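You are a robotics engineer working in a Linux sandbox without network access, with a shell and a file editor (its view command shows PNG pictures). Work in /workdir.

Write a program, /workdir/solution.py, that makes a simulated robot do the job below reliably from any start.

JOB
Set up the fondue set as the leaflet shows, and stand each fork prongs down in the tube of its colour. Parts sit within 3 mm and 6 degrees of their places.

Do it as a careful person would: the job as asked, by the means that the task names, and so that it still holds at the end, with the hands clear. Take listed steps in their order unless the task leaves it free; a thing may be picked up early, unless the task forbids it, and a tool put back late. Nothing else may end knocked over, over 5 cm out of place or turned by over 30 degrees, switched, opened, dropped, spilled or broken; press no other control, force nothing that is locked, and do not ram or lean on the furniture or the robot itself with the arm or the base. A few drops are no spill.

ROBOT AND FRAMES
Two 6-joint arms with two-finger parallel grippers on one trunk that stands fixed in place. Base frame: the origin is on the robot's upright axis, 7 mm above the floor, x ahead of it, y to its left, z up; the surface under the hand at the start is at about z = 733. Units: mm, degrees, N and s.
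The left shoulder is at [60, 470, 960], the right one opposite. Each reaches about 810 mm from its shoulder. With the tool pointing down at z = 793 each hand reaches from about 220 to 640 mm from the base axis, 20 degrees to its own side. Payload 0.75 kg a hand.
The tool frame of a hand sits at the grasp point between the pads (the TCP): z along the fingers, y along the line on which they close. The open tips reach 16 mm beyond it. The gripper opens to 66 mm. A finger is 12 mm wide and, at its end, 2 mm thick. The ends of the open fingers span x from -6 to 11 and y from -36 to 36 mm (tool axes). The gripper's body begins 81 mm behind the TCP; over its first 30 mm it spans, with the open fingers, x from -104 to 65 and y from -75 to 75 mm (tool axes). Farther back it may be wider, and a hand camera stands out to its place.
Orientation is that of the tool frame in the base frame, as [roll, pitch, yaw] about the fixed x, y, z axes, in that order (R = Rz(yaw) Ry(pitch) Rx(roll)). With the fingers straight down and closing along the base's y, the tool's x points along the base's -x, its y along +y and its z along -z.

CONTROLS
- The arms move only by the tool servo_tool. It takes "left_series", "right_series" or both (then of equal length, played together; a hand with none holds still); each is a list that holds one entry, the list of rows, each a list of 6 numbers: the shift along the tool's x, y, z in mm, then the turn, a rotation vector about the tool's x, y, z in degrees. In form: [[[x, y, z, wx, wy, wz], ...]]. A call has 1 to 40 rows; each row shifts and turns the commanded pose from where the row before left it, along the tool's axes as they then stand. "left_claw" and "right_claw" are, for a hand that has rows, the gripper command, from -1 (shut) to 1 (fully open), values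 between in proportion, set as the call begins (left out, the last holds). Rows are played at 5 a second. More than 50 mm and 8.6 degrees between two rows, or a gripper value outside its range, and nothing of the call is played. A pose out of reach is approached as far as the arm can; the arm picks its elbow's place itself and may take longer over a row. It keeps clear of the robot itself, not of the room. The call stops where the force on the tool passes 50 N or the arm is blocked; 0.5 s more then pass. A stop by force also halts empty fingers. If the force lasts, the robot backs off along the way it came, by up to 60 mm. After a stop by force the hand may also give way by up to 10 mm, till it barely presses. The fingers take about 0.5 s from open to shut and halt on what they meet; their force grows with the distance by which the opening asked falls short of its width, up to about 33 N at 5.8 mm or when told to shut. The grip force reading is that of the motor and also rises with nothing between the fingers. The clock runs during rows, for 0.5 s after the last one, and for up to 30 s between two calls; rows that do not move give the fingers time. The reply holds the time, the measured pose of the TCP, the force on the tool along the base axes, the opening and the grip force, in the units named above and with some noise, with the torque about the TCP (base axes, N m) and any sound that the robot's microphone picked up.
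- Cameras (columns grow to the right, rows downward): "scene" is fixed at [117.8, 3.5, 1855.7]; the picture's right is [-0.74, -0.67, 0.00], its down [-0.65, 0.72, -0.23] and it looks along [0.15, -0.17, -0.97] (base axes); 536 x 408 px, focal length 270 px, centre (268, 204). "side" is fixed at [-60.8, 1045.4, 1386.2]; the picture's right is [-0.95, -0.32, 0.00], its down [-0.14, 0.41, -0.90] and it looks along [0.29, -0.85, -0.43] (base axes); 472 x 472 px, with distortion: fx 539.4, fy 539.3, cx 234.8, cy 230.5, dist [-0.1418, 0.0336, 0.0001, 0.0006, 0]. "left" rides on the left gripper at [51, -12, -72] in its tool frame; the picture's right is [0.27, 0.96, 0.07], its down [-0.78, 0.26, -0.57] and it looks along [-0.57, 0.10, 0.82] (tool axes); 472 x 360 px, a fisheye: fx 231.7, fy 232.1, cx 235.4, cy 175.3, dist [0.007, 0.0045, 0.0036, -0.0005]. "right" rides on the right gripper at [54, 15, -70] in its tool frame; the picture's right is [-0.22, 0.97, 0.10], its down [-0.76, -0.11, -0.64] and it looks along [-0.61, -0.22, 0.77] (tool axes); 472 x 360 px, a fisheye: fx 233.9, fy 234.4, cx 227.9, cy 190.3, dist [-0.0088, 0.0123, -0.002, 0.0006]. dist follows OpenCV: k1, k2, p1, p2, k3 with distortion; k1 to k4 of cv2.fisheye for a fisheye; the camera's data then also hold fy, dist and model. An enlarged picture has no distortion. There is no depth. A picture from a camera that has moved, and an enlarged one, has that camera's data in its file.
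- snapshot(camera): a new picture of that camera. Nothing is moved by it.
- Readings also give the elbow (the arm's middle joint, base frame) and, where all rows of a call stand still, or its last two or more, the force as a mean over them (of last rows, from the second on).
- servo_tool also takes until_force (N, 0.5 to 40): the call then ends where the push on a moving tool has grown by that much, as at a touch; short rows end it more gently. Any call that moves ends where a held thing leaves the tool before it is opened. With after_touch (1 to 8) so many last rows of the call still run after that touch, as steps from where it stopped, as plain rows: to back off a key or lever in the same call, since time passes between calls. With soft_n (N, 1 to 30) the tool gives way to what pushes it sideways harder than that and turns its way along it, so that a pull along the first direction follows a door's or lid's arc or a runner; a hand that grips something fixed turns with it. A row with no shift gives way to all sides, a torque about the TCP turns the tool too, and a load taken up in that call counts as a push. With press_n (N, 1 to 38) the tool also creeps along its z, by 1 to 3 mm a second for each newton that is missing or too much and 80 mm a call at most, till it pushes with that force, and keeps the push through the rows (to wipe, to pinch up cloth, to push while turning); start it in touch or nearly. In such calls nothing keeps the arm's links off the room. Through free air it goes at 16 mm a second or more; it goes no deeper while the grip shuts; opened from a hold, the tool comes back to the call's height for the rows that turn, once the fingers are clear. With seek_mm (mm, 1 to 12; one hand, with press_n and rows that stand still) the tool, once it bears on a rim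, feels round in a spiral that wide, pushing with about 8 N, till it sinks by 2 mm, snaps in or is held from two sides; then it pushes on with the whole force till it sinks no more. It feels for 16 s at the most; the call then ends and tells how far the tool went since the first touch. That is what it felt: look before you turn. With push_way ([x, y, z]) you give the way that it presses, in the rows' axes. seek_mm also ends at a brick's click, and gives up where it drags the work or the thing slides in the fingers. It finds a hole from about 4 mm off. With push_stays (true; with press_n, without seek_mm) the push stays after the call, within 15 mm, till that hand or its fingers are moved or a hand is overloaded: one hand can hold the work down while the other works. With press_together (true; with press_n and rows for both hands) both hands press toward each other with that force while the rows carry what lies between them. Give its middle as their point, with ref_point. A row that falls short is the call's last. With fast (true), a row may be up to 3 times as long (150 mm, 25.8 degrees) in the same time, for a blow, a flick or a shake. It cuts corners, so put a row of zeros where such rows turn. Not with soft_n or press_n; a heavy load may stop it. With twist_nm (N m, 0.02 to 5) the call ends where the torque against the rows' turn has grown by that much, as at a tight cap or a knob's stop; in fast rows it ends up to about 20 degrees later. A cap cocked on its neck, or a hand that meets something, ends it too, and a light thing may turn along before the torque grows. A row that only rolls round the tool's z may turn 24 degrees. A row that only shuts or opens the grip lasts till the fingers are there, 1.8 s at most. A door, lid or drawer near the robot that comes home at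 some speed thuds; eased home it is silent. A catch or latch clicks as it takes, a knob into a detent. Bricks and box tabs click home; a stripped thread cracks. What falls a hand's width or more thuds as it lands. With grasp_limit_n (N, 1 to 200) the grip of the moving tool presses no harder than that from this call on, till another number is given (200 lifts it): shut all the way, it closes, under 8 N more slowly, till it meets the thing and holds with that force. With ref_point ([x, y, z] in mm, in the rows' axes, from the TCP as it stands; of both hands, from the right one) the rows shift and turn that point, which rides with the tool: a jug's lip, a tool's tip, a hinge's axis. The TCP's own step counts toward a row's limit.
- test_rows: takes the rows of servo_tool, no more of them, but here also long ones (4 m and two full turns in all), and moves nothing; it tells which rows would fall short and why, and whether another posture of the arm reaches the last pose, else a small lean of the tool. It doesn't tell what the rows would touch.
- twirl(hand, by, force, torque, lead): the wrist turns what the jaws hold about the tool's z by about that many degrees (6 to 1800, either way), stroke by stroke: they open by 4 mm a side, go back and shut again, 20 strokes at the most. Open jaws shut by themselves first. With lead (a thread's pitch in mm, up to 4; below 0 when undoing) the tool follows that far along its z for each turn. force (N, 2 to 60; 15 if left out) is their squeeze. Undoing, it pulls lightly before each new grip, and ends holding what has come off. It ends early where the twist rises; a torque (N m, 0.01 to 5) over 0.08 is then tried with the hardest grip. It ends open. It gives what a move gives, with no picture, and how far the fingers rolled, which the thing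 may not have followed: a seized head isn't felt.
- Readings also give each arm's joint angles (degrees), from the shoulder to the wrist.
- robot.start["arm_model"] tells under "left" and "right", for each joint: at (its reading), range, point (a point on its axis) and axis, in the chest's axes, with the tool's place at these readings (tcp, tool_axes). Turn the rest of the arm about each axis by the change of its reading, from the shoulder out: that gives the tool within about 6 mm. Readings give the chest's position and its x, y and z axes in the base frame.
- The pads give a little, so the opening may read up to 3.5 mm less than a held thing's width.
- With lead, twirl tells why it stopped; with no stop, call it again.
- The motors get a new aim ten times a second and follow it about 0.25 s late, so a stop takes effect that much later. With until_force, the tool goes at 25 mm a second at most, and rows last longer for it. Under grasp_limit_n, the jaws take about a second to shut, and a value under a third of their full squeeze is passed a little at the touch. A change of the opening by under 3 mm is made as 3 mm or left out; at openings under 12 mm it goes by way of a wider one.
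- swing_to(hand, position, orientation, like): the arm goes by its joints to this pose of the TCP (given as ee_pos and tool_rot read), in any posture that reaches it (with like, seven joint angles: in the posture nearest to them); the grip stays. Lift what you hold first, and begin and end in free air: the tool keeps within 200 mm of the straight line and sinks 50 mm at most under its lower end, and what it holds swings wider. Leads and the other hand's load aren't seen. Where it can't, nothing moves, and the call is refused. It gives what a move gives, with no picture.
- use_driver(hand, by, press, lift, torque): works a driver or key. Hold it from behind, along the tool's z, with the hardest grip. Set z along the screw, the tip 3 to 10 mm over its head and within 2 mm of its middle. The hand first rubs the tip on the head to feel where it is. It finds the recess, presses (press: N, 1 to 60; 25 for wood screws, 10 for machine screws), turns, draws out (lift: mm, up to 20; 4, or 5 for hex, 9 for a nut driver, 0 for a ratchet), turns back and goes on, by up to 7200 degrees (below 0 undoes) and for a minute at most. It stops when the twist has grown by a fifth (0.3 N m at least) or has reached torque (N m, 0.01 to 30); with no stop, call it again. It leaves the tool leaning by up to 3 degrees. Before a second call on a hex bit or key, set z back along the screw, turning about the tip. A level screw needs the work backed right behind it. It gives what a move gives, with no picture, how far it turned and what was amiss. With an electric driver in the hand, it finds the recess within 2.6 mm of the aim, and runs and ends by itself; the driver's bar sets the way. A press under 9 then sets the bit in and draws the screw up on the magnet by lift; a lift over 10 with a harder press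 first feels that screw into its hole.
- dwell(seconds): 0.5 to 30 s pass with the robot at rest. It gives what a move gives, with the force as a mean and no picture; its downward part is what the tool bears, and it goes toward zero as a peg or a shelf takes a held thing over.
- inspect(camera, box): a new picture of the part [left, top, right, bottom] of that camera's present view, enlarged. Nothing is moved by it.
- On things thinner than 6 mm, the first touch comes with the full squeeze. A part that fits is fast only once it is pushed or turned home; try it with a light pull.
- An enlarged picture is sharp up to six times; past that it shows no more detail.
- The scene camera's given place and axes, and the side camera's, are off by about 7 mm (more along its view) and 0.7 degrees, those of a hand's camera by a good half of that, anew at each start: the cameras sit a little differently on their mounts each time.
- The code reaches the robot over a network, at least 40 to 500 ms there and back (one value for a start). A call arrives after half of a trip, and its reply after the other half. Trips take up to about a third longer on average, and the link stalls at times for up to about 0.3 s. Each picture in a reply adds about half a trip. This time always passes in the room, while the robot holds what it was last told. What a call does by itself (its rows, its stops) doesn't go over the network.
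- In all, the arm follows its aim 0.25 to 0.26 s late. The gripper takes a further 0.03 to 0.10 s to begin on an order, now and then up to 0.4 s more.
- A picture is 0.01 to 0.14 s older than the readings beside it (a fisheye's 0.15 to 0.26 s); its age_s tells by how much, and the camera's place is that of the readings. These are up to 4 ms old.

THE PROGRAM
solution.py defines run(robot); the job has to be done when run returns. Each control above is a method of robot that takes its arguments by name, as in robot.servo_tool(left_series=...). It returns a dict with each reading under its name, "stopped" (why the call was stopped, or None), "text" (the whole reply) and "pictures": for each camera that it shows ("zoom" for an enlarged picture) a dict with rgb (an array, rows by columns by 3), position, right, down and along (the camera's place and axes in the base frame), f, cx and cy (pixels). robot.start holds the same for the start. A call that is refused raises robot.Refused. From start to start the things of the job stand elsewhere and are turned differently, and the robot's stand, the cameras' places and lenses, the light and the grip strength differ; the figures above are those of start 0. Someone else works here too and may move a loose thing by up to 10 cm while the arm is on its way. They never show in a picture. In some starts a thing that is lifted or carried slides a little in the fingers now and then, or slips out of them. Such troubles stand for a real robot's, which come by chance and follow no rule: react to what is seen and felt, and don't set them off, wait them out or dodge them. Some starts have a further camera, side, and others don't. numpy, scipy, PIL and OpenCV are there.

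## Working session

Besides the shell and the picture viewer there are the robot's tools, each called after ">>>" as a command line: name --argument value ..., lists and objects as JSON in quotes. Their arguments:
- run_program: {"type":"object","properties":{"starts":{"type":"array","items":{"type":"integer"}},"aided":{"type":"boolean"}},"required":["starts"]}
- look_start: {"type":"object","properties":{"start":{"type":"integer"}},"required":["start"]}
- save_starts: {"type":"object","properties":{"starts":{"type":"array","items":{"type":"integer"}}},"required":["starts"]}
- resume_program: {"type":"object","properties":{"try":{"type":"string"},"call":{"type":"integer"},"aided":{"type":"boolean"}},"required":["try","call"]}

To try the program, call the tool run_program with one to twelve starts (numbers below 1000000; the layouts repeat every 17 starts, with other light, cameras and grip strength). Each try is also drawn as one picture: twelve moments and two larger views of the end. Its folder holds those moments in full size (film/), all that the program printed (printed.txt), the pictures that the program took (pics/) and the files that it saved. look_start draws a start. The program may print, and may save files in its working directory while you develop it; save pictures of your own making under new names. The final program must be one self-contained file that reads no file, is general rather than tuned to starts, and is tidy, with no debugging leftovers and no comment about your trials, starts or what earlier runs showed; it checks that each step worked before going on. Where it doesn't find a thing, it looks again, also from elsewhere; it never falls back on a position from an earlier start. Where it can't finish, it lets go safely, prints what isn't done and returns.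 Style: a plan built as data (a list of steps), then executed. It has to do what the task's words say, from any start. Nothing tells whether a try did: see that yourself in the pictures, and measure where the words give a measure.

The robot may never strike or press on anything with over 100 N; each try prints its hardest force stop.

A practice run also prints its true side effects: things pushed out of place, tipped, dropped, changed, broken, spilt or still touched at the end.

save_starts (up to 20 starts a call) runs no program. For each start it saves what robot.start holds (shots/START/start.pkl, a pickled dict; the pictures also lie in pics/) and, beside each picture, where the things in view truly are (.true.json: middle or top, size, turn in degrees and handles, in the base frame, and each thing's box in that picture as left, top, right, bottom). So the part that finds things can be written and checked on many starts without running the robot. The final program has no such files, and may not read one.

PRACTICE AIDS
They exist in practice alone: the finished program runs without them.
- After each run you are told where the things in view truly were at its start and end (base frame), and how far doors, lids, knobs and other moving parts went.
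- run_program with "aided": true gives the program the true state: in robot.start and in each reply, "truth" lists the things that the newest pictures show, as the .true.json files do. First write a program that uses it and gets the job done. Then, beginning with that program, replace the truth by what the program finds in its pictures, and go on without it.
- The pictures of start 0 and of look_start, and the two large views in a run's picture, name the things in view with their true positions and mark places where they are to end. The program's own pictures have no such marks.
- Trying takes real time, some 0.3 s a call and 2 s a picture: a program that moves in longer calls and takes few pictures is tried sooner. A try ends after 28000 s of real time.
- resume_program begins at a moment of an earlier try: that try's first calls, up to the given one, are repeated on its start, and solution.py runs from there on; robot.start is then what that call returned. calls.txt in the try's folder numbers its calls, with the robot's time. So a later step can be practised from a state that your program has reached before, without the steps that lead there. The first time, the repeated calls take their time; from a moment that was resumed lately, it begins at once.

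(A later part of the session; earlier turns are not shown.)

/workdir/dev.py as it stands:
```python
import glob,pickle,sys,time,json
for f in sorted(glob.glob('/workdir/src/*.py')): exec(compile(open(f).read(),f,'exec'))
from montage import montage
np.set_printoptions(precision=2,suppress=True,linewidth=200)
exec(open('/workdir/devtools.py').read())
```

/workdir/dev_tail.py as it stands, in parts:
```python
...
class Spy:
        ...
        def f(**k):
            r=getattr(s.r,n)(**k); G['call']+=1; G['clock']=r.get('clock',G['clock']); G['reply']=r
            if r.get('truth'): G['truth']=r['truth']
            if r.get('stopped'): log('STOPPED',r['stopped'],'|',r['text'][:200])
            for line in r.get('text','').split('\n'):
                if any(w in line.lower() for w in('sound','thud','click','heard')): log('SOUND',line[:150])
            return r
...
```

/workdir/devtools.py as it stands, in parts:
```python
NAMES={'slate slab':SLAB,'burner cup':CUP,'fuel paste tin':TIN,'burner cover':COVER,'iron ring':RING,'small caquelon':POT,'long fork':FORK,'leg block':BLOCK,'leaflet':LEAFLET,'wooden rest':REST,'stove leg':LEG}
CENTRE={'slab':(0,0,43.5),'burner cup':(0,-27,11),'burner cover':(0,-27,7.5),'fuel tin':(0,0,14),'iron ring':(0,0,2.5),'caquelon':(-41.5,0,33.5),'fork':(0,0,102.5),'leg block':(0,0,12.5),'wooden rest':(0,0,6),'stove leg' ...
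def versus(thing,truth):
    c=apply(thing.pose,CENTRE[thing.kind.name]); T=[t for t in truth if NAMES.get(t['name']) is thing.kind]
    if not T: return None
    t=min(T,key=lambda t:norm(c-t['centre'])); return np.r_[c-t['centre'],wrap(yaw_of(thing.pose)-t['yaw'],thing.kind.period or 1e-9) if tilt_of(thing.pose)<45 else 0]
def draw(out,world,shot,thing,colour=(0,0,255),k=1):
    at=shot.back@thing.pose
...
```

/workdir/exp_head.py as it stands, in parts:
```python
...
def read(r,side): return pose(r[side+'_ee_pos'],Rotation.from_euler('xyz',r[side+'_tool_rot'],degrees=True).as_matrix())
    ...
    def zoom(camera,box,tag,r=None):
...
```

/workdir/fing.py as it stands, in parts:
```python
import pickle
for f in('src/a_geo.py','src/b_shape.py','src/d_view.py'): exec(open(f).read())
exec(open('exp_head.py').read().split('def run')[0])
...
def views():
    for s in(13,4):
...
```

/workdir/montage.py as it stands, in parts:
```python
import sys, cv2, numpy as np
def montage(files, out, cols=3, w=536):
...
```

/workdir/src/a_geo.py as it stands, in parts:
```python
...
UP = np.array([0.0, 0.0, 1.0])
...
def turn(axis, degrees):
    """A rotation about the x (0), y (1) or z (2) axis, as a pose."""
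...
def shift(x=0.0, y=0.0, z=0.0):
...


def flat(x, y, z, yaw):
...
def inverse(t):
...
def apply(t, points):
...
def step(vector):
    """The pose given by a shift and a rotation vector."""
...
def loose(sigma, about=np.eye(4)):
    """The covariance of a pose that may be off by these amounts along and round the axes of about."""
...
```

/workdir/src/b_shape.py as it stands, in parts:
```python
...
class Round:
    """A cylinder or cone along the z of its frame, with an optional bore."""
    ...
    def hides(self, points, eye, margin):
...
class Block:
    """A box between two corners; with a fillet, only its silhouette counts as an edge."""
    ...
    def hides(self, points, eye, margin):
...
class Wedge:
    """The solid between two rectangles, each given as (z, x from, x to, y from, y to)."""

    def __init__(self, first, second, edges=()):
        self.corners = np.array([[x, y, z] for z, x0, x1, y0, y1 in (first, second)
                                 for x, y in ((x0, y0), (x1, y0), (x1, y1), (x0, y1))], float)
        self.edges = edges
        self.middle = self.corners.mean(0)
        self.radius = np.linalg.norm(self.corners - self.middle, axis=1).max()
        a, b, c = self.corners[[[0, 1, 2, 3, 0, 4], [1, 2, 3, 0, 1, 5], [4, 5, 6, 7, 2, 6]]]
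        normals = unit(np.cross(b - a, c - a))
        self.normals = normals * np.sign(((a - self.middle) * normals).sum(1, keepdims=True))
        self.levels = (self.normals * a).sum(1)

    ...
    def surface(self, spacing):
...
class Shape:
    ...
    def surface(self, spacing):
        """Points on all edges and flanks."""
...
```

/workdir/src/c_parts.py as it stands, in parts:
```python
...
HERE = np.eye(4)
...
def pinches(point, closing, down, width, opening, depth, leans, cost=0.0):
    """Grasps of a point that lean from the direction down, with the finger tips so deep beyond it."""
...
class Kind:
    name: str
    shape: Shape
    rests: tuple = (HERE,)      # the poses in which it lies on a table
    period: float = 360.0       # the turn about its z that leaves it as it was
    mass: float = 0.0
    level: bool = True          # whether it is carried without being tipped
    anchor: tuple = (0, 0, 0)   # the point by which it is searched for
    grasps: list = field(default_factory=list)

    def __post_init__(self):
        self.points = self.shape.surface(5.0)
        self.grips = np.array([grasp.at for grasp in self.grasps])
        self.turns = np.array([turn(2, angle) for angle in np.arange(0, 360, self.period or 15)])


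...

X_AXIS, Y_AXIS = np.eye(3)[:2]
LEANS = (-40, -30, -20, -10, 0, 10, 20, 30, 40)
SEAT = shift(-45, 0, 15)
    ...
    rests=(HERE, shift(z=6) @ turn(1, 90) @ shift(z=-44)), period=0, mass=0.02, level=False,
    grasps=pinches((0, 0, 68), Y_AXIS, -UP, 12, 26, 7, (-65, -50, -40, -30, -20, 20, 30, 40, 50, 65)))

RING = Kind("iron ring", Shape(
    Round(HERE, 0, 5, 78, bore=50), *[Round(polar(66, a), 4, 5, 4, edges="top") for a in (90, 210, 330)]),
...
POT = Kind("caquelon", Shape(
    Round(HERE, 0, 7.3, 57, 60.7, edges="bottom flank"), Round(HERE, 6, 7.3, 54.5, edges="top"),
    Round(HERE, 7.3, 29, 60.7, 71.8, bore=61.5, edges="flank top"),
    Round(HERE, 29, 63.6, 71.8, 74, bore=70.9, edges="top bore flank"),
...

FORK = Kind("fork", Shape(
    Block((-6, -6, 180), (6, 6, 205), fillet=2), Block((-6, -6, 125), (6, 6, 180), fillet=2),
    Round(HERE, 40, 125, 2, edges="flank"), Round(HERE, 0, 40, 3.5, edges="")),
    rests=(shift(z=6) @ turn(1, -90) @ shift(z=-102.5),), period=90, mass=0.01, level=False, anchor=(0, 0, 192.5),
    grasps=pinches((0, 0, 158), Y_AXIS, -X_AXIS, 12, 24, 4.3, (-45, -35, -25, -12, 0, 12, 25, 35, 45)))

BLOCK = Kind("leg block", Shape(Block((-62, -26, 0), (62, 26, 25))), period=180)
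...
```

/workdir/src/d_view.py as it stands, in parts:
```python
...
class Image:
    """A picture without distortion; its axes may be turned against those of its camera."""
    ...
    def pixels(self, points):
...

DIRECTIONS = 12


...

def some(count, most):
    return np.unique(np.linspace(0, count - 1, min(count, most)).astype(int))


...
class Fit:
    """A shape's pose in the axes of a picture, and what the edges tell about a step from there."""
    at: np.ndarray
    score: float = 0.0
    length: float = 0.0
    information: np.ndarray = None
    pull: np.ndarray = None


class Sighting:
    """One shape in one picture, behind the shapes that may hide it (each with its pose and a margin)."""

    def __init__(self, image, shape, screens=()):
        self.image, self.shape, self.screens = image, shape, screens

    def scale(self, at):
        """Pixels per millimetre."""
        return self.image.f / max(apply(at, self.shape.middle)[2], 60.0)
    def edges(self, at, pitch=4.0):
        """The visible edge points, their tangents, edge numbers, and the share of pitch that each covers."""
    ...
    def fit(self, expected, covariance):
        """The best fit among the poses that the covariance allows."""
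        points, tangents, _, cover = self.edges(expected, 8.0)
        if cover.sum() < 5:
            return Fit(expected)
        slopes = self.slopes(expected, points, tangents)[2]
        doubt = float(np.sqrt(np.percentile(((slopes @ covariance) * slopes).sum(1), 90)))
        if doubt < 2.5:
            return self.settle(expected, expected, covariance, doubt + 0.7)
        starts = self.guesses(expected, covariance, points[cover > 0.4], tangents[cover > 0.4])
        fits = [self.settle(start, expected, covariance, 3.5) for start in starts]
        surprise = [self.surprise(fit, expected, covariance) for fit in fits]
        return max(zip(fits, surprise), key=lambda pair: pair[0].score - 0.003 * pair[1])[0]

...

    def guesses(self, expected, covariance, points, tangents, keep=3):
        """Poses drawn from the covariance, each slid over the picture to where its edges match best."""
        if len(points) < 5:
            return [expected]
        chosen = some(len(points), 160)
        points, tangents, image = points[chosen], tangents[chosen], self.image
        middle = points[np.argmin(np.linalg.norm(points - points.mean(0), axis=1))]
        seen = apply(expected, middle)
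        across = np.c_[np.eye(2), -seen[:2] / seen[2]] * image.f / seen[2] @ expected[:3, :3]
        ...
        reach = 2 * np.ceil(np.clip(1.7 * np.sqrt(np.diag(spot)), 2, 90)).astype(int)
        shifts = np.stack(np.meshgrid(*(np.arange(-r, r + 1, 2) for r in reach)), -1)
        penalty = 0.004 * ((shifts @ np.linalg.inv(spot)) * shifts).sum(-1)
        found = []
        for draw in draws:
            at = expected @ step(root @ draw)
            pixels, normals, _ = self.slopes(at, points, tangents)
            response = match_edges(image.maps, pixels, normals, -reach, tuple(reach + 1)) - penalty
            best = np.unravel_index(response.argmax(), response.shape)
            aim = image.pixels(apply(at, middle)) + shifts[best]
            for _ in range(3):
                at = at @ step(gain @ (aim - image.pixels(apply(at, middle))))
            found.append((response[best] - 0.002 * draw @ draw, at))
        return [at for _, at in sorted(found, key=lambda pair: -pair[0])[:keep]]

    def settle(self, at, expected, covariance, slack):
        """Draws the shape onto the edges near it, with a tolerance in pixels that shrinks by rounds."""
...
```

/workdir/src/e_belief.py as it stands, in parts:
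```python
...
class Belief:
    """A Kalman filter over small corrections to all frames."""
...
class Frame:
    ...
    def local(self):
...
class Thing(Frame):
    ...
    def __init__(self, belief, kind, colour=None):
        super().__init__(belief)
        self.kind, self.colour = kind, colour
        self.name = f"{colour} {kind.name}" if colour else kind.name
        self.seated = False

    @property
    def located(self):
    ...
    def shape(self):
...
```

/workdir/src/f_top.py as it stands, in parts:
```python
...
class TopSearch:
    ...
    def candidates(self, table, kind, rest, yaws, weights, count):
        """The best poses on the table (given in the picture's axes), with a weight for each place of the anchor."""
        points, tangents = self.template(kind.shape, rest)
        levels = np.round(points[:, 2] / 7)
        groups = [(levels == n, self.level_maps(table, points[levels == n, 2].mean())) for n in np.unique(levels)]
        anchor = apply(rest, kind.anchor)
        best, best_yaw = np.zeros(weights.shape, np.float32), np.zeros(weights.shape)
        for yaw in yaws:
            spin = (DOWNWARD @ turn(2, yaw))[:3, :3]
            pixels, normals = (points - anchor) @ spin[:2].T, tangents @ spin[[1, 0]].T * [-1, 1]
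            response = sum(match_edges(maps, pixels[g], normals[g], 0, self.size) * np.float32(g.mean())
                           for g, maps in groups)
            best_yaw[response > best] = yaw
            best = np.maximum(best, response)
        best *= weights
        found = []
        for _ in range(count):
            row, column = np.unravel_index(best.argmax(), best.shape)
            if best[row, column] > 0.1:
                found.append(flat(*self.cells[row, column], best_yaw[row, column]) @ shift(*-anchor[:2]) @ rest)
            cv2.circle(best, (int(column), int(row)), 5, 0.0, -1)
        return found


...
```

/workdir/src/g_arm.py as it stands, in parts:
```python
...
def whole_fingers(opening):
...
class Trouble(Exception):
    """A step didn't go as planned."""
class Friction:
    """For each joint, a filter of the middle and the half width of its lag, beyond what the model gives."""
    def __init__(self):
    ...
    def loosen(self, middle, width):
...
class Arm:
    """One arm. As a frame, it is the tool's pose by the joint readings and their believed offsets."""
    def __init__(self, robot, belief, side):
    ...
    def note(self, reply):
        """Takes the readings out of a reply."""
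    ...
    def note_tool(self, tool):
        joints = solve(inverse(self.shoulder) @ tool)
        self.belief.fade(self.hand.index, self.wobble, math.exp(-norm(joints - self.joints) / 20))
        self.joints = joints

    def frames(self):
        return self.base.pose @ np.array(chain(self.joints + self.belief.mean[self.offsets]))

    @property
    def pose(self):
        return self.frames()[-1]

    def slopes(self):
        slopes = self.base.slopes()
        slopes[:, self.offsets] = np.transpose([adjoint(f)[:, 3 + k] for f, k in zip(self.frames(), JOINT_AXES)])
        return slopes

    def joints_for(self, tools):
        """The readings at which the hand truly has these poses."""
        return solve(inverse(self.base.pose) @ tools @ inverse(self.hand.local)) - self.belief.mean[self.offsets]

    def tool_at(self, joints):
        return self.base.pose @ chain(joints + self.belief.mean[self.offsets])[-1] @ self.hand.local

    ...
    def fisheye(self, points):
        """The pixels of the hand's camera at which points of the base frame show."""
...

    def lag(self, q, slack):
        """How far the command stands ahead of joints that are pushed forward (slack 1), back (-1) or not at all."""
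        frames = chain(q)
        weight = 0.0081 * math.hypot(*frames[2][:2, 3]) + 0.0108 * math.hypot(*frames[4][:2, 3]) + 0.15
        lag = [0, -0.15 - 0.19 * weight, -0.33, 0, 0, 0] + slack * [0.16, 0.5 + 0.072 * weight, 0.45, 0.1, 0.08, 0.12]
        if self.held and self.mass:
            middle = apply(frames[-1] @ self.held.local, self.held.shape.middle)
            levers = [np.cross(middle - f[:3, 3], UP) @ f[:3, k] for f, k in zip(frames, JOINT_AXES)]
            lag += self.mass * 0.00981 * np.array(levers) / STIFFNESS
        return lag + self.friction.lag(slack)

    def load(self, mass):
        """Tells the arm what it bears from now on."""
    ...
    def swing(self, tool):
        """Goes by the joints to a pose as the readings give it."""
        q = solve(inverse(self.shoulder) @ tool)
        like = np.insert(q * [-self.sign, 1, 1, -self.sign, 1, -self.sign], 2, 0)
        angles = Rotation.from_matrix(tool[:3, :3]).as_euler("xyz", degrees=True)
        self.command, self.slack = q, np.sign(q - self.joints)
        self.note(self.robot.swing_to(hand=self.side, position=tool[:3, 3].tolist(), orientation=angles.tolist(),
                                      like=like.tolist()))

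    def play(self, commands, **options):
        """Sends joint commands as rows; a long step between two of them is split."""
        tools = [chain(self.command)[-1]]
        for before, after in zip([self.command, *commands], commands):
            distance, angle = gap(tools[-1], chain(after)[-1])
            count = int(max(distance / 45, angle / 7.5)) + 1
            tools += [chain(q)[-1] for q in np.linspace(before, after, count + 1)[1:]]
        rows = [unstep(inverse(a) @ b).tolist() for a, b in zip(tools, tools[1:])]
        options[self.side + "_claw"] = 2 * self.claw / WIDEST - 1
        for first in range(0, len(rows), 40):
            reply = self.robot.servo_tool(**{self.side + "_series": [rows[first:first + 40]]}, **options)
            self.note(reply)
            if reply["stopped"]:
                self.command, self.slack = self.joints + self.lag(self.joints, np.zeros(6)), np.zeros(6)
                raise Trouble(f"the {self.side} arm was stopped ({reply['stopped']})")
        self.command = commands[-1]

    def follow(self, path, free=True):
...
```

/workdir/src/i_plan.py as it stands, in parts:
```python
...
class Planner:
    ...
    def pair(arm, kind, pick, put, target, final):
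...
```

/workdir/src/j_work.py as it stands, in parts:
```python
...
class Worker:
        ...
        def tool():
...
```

View /workdir/v/m.png

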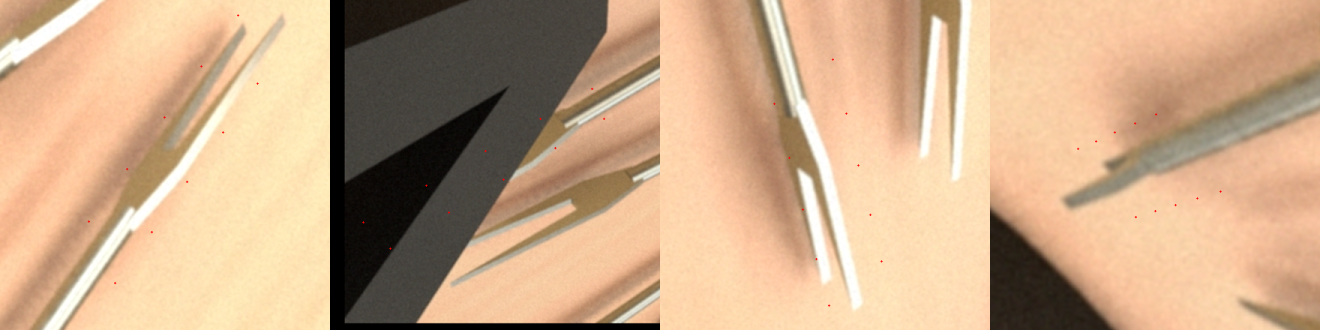

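```bash
cd /workdir && cat > t_head.py <<'EOF'
exec(open('dev.py').read())
V=[v for f in glob.glob('runs/*/views.pkl') for v in pickle.load(open(f,'rb')) if v['kind']=='fork']
LONG=((0,4),(1,5),(2,6),(3,7))
def model(p):
    t,tip,zg,gap_,w,zw,zn,wn,z0=p
    return Shape(Block((-6, -6, 180), (6, 6, 205), fillet=2), Block((-6, -6, 125), (6, 6, 180), fillet=2),Round(HERE, zn, 125, 2, edges="flank"),
      Wedge((zw,-w,w,-t,t),(zn,-wn,wn,-t,t),LONG), Wedge((zg,-gap_,gap_,-t,t),(zw,-gap_,gap_,-t,t),((0,1),(2,3))),
      *[Wedge((z0,s*(tip-.2),s*(tip+.2),-t,t),(zw,s*(gap_-.15),s*w,-t,t),LONG+((1,2),)) for s in(-1,1)])
p=np.array([0.9,3.0,24,1.4,3.6,28,39,2,0.])
S=[]
for k,v in enumerate(V):
    im=Image(v['pic']); at=v['back']@v['pose']; scr=[(whole_fingers(66),v['back']@v['hand'],0.5)]
    if k%2==0: f=Sighting(im,FORK.shape,scr).fit(at,loose((4,4,4,2,2,1),shift(z=120))); wide=f.at; print('wide',f.score)
    else: S.append((im,wide,scr))
def total(p,draw_=False):
    sh=model(p); tot=0; ims=[]
    for im,at,scr in S:
        si=Sighting(im,sh,scr); f=si.settle(at,at,loose((.5,.5,.3,.3,.3,1),shift(z=120)),3.); tot+=f.score
        if draw_:
            px=im.pixels(apply(f.at,[[0,0,-5],[0,0,50]])); c=px.mean(0); h=max(np.abs(px[1]-px[0]).max()/2+15,60)
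            M=np.array([[220/h,0,220-c[0]*220/h],[0,220/h,220-c[1]*220/h]]); o=cv2.warpAffine(im.rgb[...,::-1],M,(440,440),flags=cv2.INTER_CUBIC)
            for u in im.pixels(apply(f.at,si.edges(f.at,4)[0]))@M[:,:2].T+M[:,2]: cv2.circle(o,tuple(np.round(u).astype(int).tolist()),1,(0,0,255),-1)
            ims.append(o); print(f.score)
    if draw_: montage(ims,'v/m.png',4,400)
    return tot
best=total(p)
for st in(1,1,.5,.5,.25):
    for i,d in enumerate([.2,.4,1.5,.3,.4,1.5,1.5,.4,1.]):
        for s in(-1,1):
            q=p.copy(); q[i]+=s*d*st; v=total(q)
            if v>best: best,p=v,q
print(p,best); total(p,True)
EOF
python3 t_head.py
```

```text
wide 0.5255786414980865
wide 0.588292716254147
wide 0.5625412477647698
wide 0.5317974769062032
[ 0.9   3.4  21.    1.4   4.1  24.62 38.25  2.5   0.5 ] 2.4488681805234065
0.6158324705454068
0.6541608045751207
0.6751067201990288
0.5037681852038501
```

View /workdir/v/m.png

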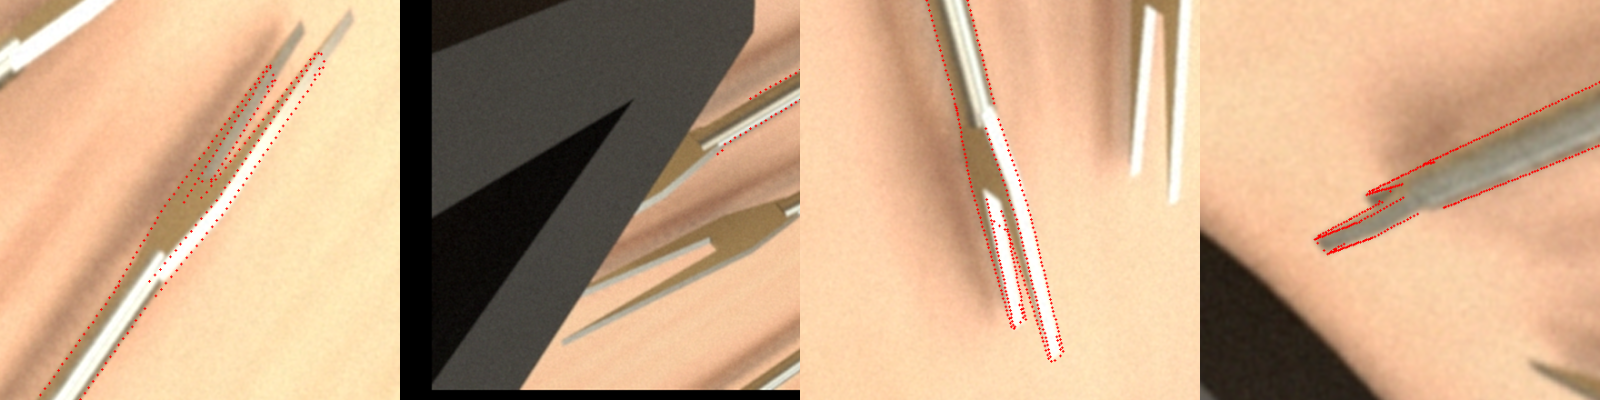

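```bash
cd /workdir && ls runs/019_start4/pics && python3 - <<'EOF'
import re
s=open('t_head.py').read()
s=s.replace("def total(p","""p=np.array([0.9,3.4,22,1.4,4.1,26,38.5,2.3,0.])
del S[1]
import os
J=sorted(glob.glob('runs/019_start4/pics/*zoom.json'))[-3:]
st=pickle.load(open('shots/4/start.pkl','rb'))
class R: start=st
arm=Arm(R,Belief(),'left')
for j in J[::-1][:2]:
    d=json.load(open(j)); d['rgb']=cv2.imread(j[:-4]+'png')[...,::-1]; im=Image(d)
    hand=inverse(arm.camera.nominal)
    if j==J[-1]:
        at=hand@inverse(FORK.grasps[3].at); f=max((Sighting(im,model(p)).fit(at@turn(2,a),loose((4,4,4,2,2,1),shift(z=158))) for a in (0,90)),key=lambda f:f.score); at=f.at; print(f.score)
    S.append((im,at,[]))
for k,(im,at,scr) in enumerate(S):
    f=Sighting(im,model(p),scr).fit(at,loose((1,1,6,.5,.5,2),shift(z=120))); S[k]=(im,f.at,scr)
def total(p""").replace("loose((.5,.5,.3,.3,.3,1)","loose((.5,.5,2,.3,.3,1)").replace("'v/m.png',4,400","'v/m.png',5,320").replace("[.2,.4,1.5,.3,.4,1.5,1.5,.4,1.]","[.2,.4,1.5,.3,.4,1.5,1.5,.4]")
open('t_head.py','w').write(s)
EOF
python3 t_head.py
```

```text
437_left.json
437_left.png
438_right.json
438_right.png
439_zoom.json
439_zoom.png
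440_zoom.json
440_zoom.png
441_zoom.json
441_zoom.png
wide 0.5255786414980865
wide 0.588292716254147
wide 0.5625412477647698
wide 0.5317974769062032
0.5085456238806217
[ 0.9  3.6 23.5  1.4  4.2 26.  38.5  2.3  0. ] 2.939575738190999
0.6284564218646955
0.6929422716633601
0.5060969755542019
0.518826164785814
0.5932539043229274
```

View /workdir/v/m.png

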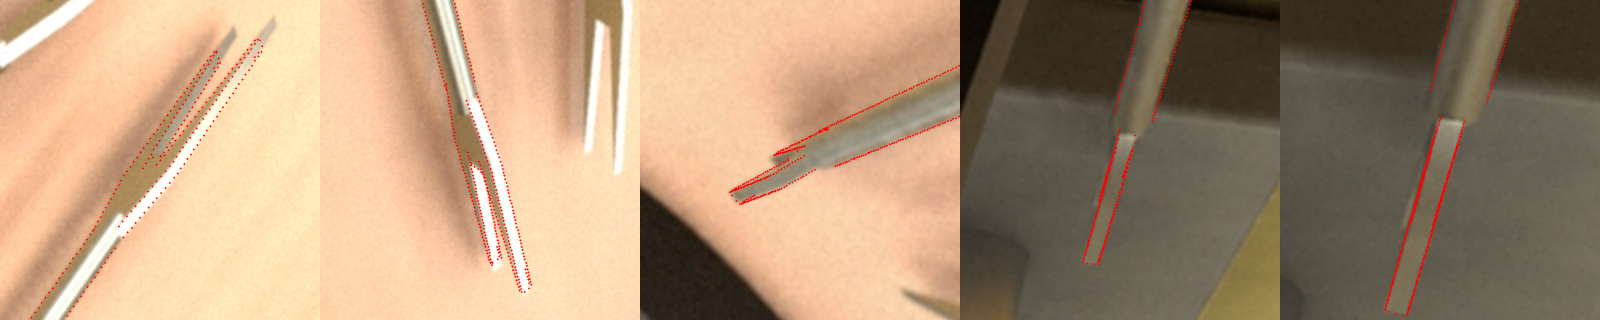

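```bash
cd /workdir && cp -r src src_bak4 && python3 - <<'EOF'
def sub(path, *pairs):
    s=open(path).read()
    for a,b in pairs:
        assert s.count(a)==1,(path,a,s.count(a))
        s=s.replace(a,b)
    open(path,'w').write(s)

sub('src/b_shape.py',
('''    def __init__(self, first, second, edges=()):
        self.corners = np.array([[x, y, z] for z, x0, x1, y0, y1 in (first, second)
                                 for x, y in ((x0, y0), (x1, y0), (x1, y1), (x0, y1))], float)
''','''    def __init__(self, first, second, edges=(), at=np.eye(4)):
        self.corners = apply(at, [[x, y, z] for z, x0, x1, y0, y1 in (first, second)
                                  for x, y in ((x0, y0), (x1, y0), (x1, y1), (x0, y1))])
'''))

sub('src/c_parts.py',
('''    grasps: list = field(default_factory=list)

    def __post_init__(self):
        self.points = self.shape.surface(5.0)
        self.grips = np.array([grasp.at for grasp in self.grasps])
        self.turns = np.array([turn(2, angle) for angle in np.arange(0, 360, self.period or 15)])
''','''    slender: bool = False       # whether it is guided by a look at its foot, and may end turned any way
    variants: tuple = ()        # other shapes that it may show in the same pose
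    grasps: list = field(default_factory=list)

    def __post_init__(self):
        self.points = self.shape.surface(5.0)
        self.grips = np.array([grasp.at for grasp in self.grasps])
        self.turns, self.seatings = (np.array([turn(2, angle) for angle in np.arange(0, 360, period or 15)])
                                     for period in (self.period, 0 if self.slender else self.period))
'''),
('''X_AXIS, Y_AXIS = np.eye(3)[:2]
''','''def fork_shape(angle):
    """A fork whose prongs are turned by this angle against the faces of its handle."""
    long, at = ((0, 4), (1, 5), (2, 6), (3, 7)), turn(2, angle)
    return Shape(Block((-6, -6, 180), (6, 6, 205), fillet=2), Block((-6, -6, 125), (6, 6, 180), fillet=2),
                 Round(HERE, 38.5, 125, 2, edges="flank bottom"),
                 Wedge((26, -4.1, 4.1, -0.9, 0.9), (38.5, -2.2, 2.2, -0.9, 0.9), long, at),
                 Wedge((23.5, -1.4, 1.4, -0.9, 0.9), (26, -1.4, 1.4, -0.9, 0.9), ((0, 1), (2, 3)), at),
                 *[Wedge((0, 3.3, 3.7, -0.9, 0.9), (26, 1.25, 4.1, -0.9, 0.9), (*long, (1, 2)), at @ turn(2, half))
                   for half in (0, 180)])


X_AXIS, Y_AXIS = np.eye(3)[:2]
'''),
('''    grasps=pinches((0, 0, 68), Y_AXIS, -UP, 12, 26, 7, (-65, -50, -40, -30, -20, 20, 30, 40, 50, 65)))
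''','''    grasps=pinches((0, 0, 68), Y_AXIS, -UP, 12, 26, 7, (-65, -50, -40, -30, -20, 20, 30, 40, 50, 65))
    + pinches((0, 0, 66), Y_AXIS, -X_AXIS, 12, 26, 4.5, (-45, -35, 35, 45), 2.0))
'''),
('''    Round(HERE, 0, 7.3, 57, 60.7, edges="bottom flank"), Round(HERE, 6, 7.3, 54.5, edges="top"),
''','''    Round(HERE, 0, 7.3, 57, 60.7, edges="bottom flank"),
'''),
('''FORK = Kind("fork", Shape(
    Block((-6, -6, 180), (6, 6, 205), fillet=2), Block((-6, -6, 125), (6, 6, 180), fillet=2),
    Round(HERE, 40, 125, 2, edges="flank"), Round(HERE, 0, 40, 3.5, edges="")),
    rests=(shift(z=6) @ turn(1, -90) @ shift(z=-102.5),), period=90, mass=0.01, level=False, anchor=(0, 0, 192.5),
    grasps=pinches((0, 0, 158), Y_AXIS, -X_AXIS, 12, 24, 4.3, (-45, -35, -25, -12, 0, 12, 25, 35, 45)))
''','''FORK = Kind("fork", fork_shape(0), rests=(shift(z=6) @ turn(1, -90) @ shift(z=-102.5),), period=90, mass=0.01,
            level=False, anchor=(0, 0, 192.5), slender=True, variants=(fork_shape(90),),
            grasps=pinches((0, 0, 158), Y_AXIS, -X_AXIS, 12, 24, 4.3, range(-40, 41, 8)))
'''))

sub('src/d_view.py',
('''    information: np.ndarray = None
    pull: np.ndarray = None
''','''    information: np.ndarray = None
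    pull: np.ndarray = None

    @property
    def good(self):
        return self.score > SEEN

    @property
    def hidden(self):
        """Whether too little of the shape would show to tell anything."""
        return self.length < 40
'''),
('''DIRECTIONS = 12
''','''DIRECTIONS = 12     # of edges
SEEN = 0.38         # the share of its edges by which a thing counts as seen
'''),
("((slopes @ covariance) * slopes).sum(1), 90)","((slopes @ covariance) * slopes).sum(1), 98)"),
("tangents, keep=3):","tangents, keep=4):"),
('''            best = np.unravel_index(response.argmax(), response.shape)
            aim = image.pixels(apply(at, middle)) + shifts[best]
            for _ in range(3):
                at = at @ step(gain @ (aim - image.pixels(apply(at, middle))))
            found.append((response[best] - 0.002 * draw @ draw, at))
        return [at for _, at in sorted(found, key=lambda pair: -pair[0])[:keep]]
''','''            for peak, value in peaks(response, keep, 3):
                found.append((value - 0.002 * draw @ draw, at, image.pixels(apply(at, middle)) + shifts[peak]))
        starts = []
        for _, at, aim in sorted(found, key=lambda entry: -entry[0])[:keep]:
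            for _ in range(3):
                at = at @ step(gain @ (aim - image.pixels(apply(at, middle))))
            starts.append(at)
        return starts
'''),
('''def some(count, most):
''','''def peaks(response, count, radius):
    """The highest cells of a map that lie this far apart, each with its value."""
    found = []
    for _ in range(count):
        row, column = map(int, np.unravel_index(response.argmax(), response.shape))
        found.append(((row, column), float(response[row, column])))
        cv2.circle(response, (column, row), radius, -1.0, -1)
    return found


def some(count, most):
'''))

sub('src/f_top.py',
('''        best *= weights
        found = []
        for _ in range(count):
            row, column = np.unravel_index(best.argmax(), best.shape)
            if best[row, column] > 0.1:
                found.append(flat(*self.cells[row, column], best_yaw[row, column]) @ shift(*-anchor[:2]) @ rest)
            cv2.circle(best, (int(column), int(row)), 5, 0.0, -1)
        return found
''','''        return [flat(*self.cells[peak], best_yaw[peak]) @ shift(*-anchor[:2]) @ rest
                for peak, value in peaks(best * weights, count, 5) if value > 0.1]
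'''))

sub('src/e_belief.py',
('''        self.seated = False
''','''        self.seated = False
        self.missed = []        # the places at which a hand's camera looked for it in vain
'''))

sub('src/g_arm.py',
('''        self.command, self.slack = q, np.sign(q - self.joints)
        self.note(self.robot.swing_to(hand=self.side, position=tool[:3, 3].tolist(), orientation=angles.tolist(),
                                      like=like.tolist()))
''','''        reply = self.robot.swing_to(hand=self.side, position=tool[:3, 3].tolist(), orientation=angles.tolist(),
                                    like=like.tolist())
        self.command, self.slack, self.friction = q, np.sign(q - self.joints), Friction()
        self.note(reply)
'''),
('''                raise Trouble(f"the {self.side} arm was stopped ({reply['stopped']})")
        self.command = commands[-1]
''','''                self.friction.loosen(0.5, 0)
                raise Trouble(f"the {self.side} arm was stopped ({reply['stopped']})")
        self.command = commands[-1]
        if self.held and self.empty:
            raise Trouble(f"the {self.held.name} has left the {self.side} hand")
'''),
('''    def slopes(self):
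        slopes = self.base.slopes()
''','''    @property
    def empty(self):
        """Whether the fingers have shut on nothing."""
        return self.opening < 1.2

    def slopes(self):
        slopes = self.base.slopes()
'''),
('''    def lag(self, q, slack):
        """How far''','''    def sees(self, points, opening):
        """Which points, given in the tool's frame, the hand's camera sees past the fingers."""
        pixels, size = self.fisheye(apply(self.hand.pose, points)), self.lens["rgb"].shape[1::-1]
        inside = ((pixels > 25) & (pixels < np.subtract(size, 25))).all(1)
        return inside & ~whole_fingers(round(opening)).hides(points, self.camera.local[:3, 3], 0.0)

    def lag(self, q, slack):
        """How far'''))
EOF
cat > t_see.py <<'EOF'
exec(open('dev.py').read())
for s in range(0,17,2):
    st=pickle.load(open(f'shots/{s}/start.pkl','rb'))
    class R: start=st
    out=[]
    for side in('right','left'):
        a=Arm(R,Belief(),side); tips=np.array([inverse(g.at)[:3,3] for g in FORK.grasps])
        out.append('%s %s'%(a.camera.local[:3,3].round(),[int(round(np.degrees(np.arctan2(t[2]-12,-t[0]+3)))) for t in tips[a.sees(tips,12)]]))
    print(s,*out)
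EOF
python3 t_see.py
```

```text
0 [ 53.  16. -70.] [] [ 52. -11. -72.] [41]
2 [ 50.  16. -67.] [] [ 52. -14. -69.] []
4 [ 52.  12. -70.] [] [ 54. -10. -72.] [41, 33, 25, 16, 8, 0, -8]
6 [ 46.  11. -69.] [] [ 55.  -9. -71.] [41, 33, 25, 16, 8, 0]
8 [ 47.  15. -67.] [] [ 53.  -8. -71.] [41, 33, 25, 16, 8, 0]
10 [ 53.  19. -69.] [] [ 50. -11. -71.] [41, 33, 25, 16, 8, 0, -8, -16]
12 [ 50.  18. -68.] [] [ 47. -11. -66.] [41, 33, 25, 16, 8, 0, -8, -16]
14 [ 51.  15. -68.] [] [ 55. -13. -71.] []
16 [ 54.  10. -66.] [41, 33, 25, 16, 8, 0] [ 54.  -8. -66.] [41, 33, 25, 16, 8, 0]
```

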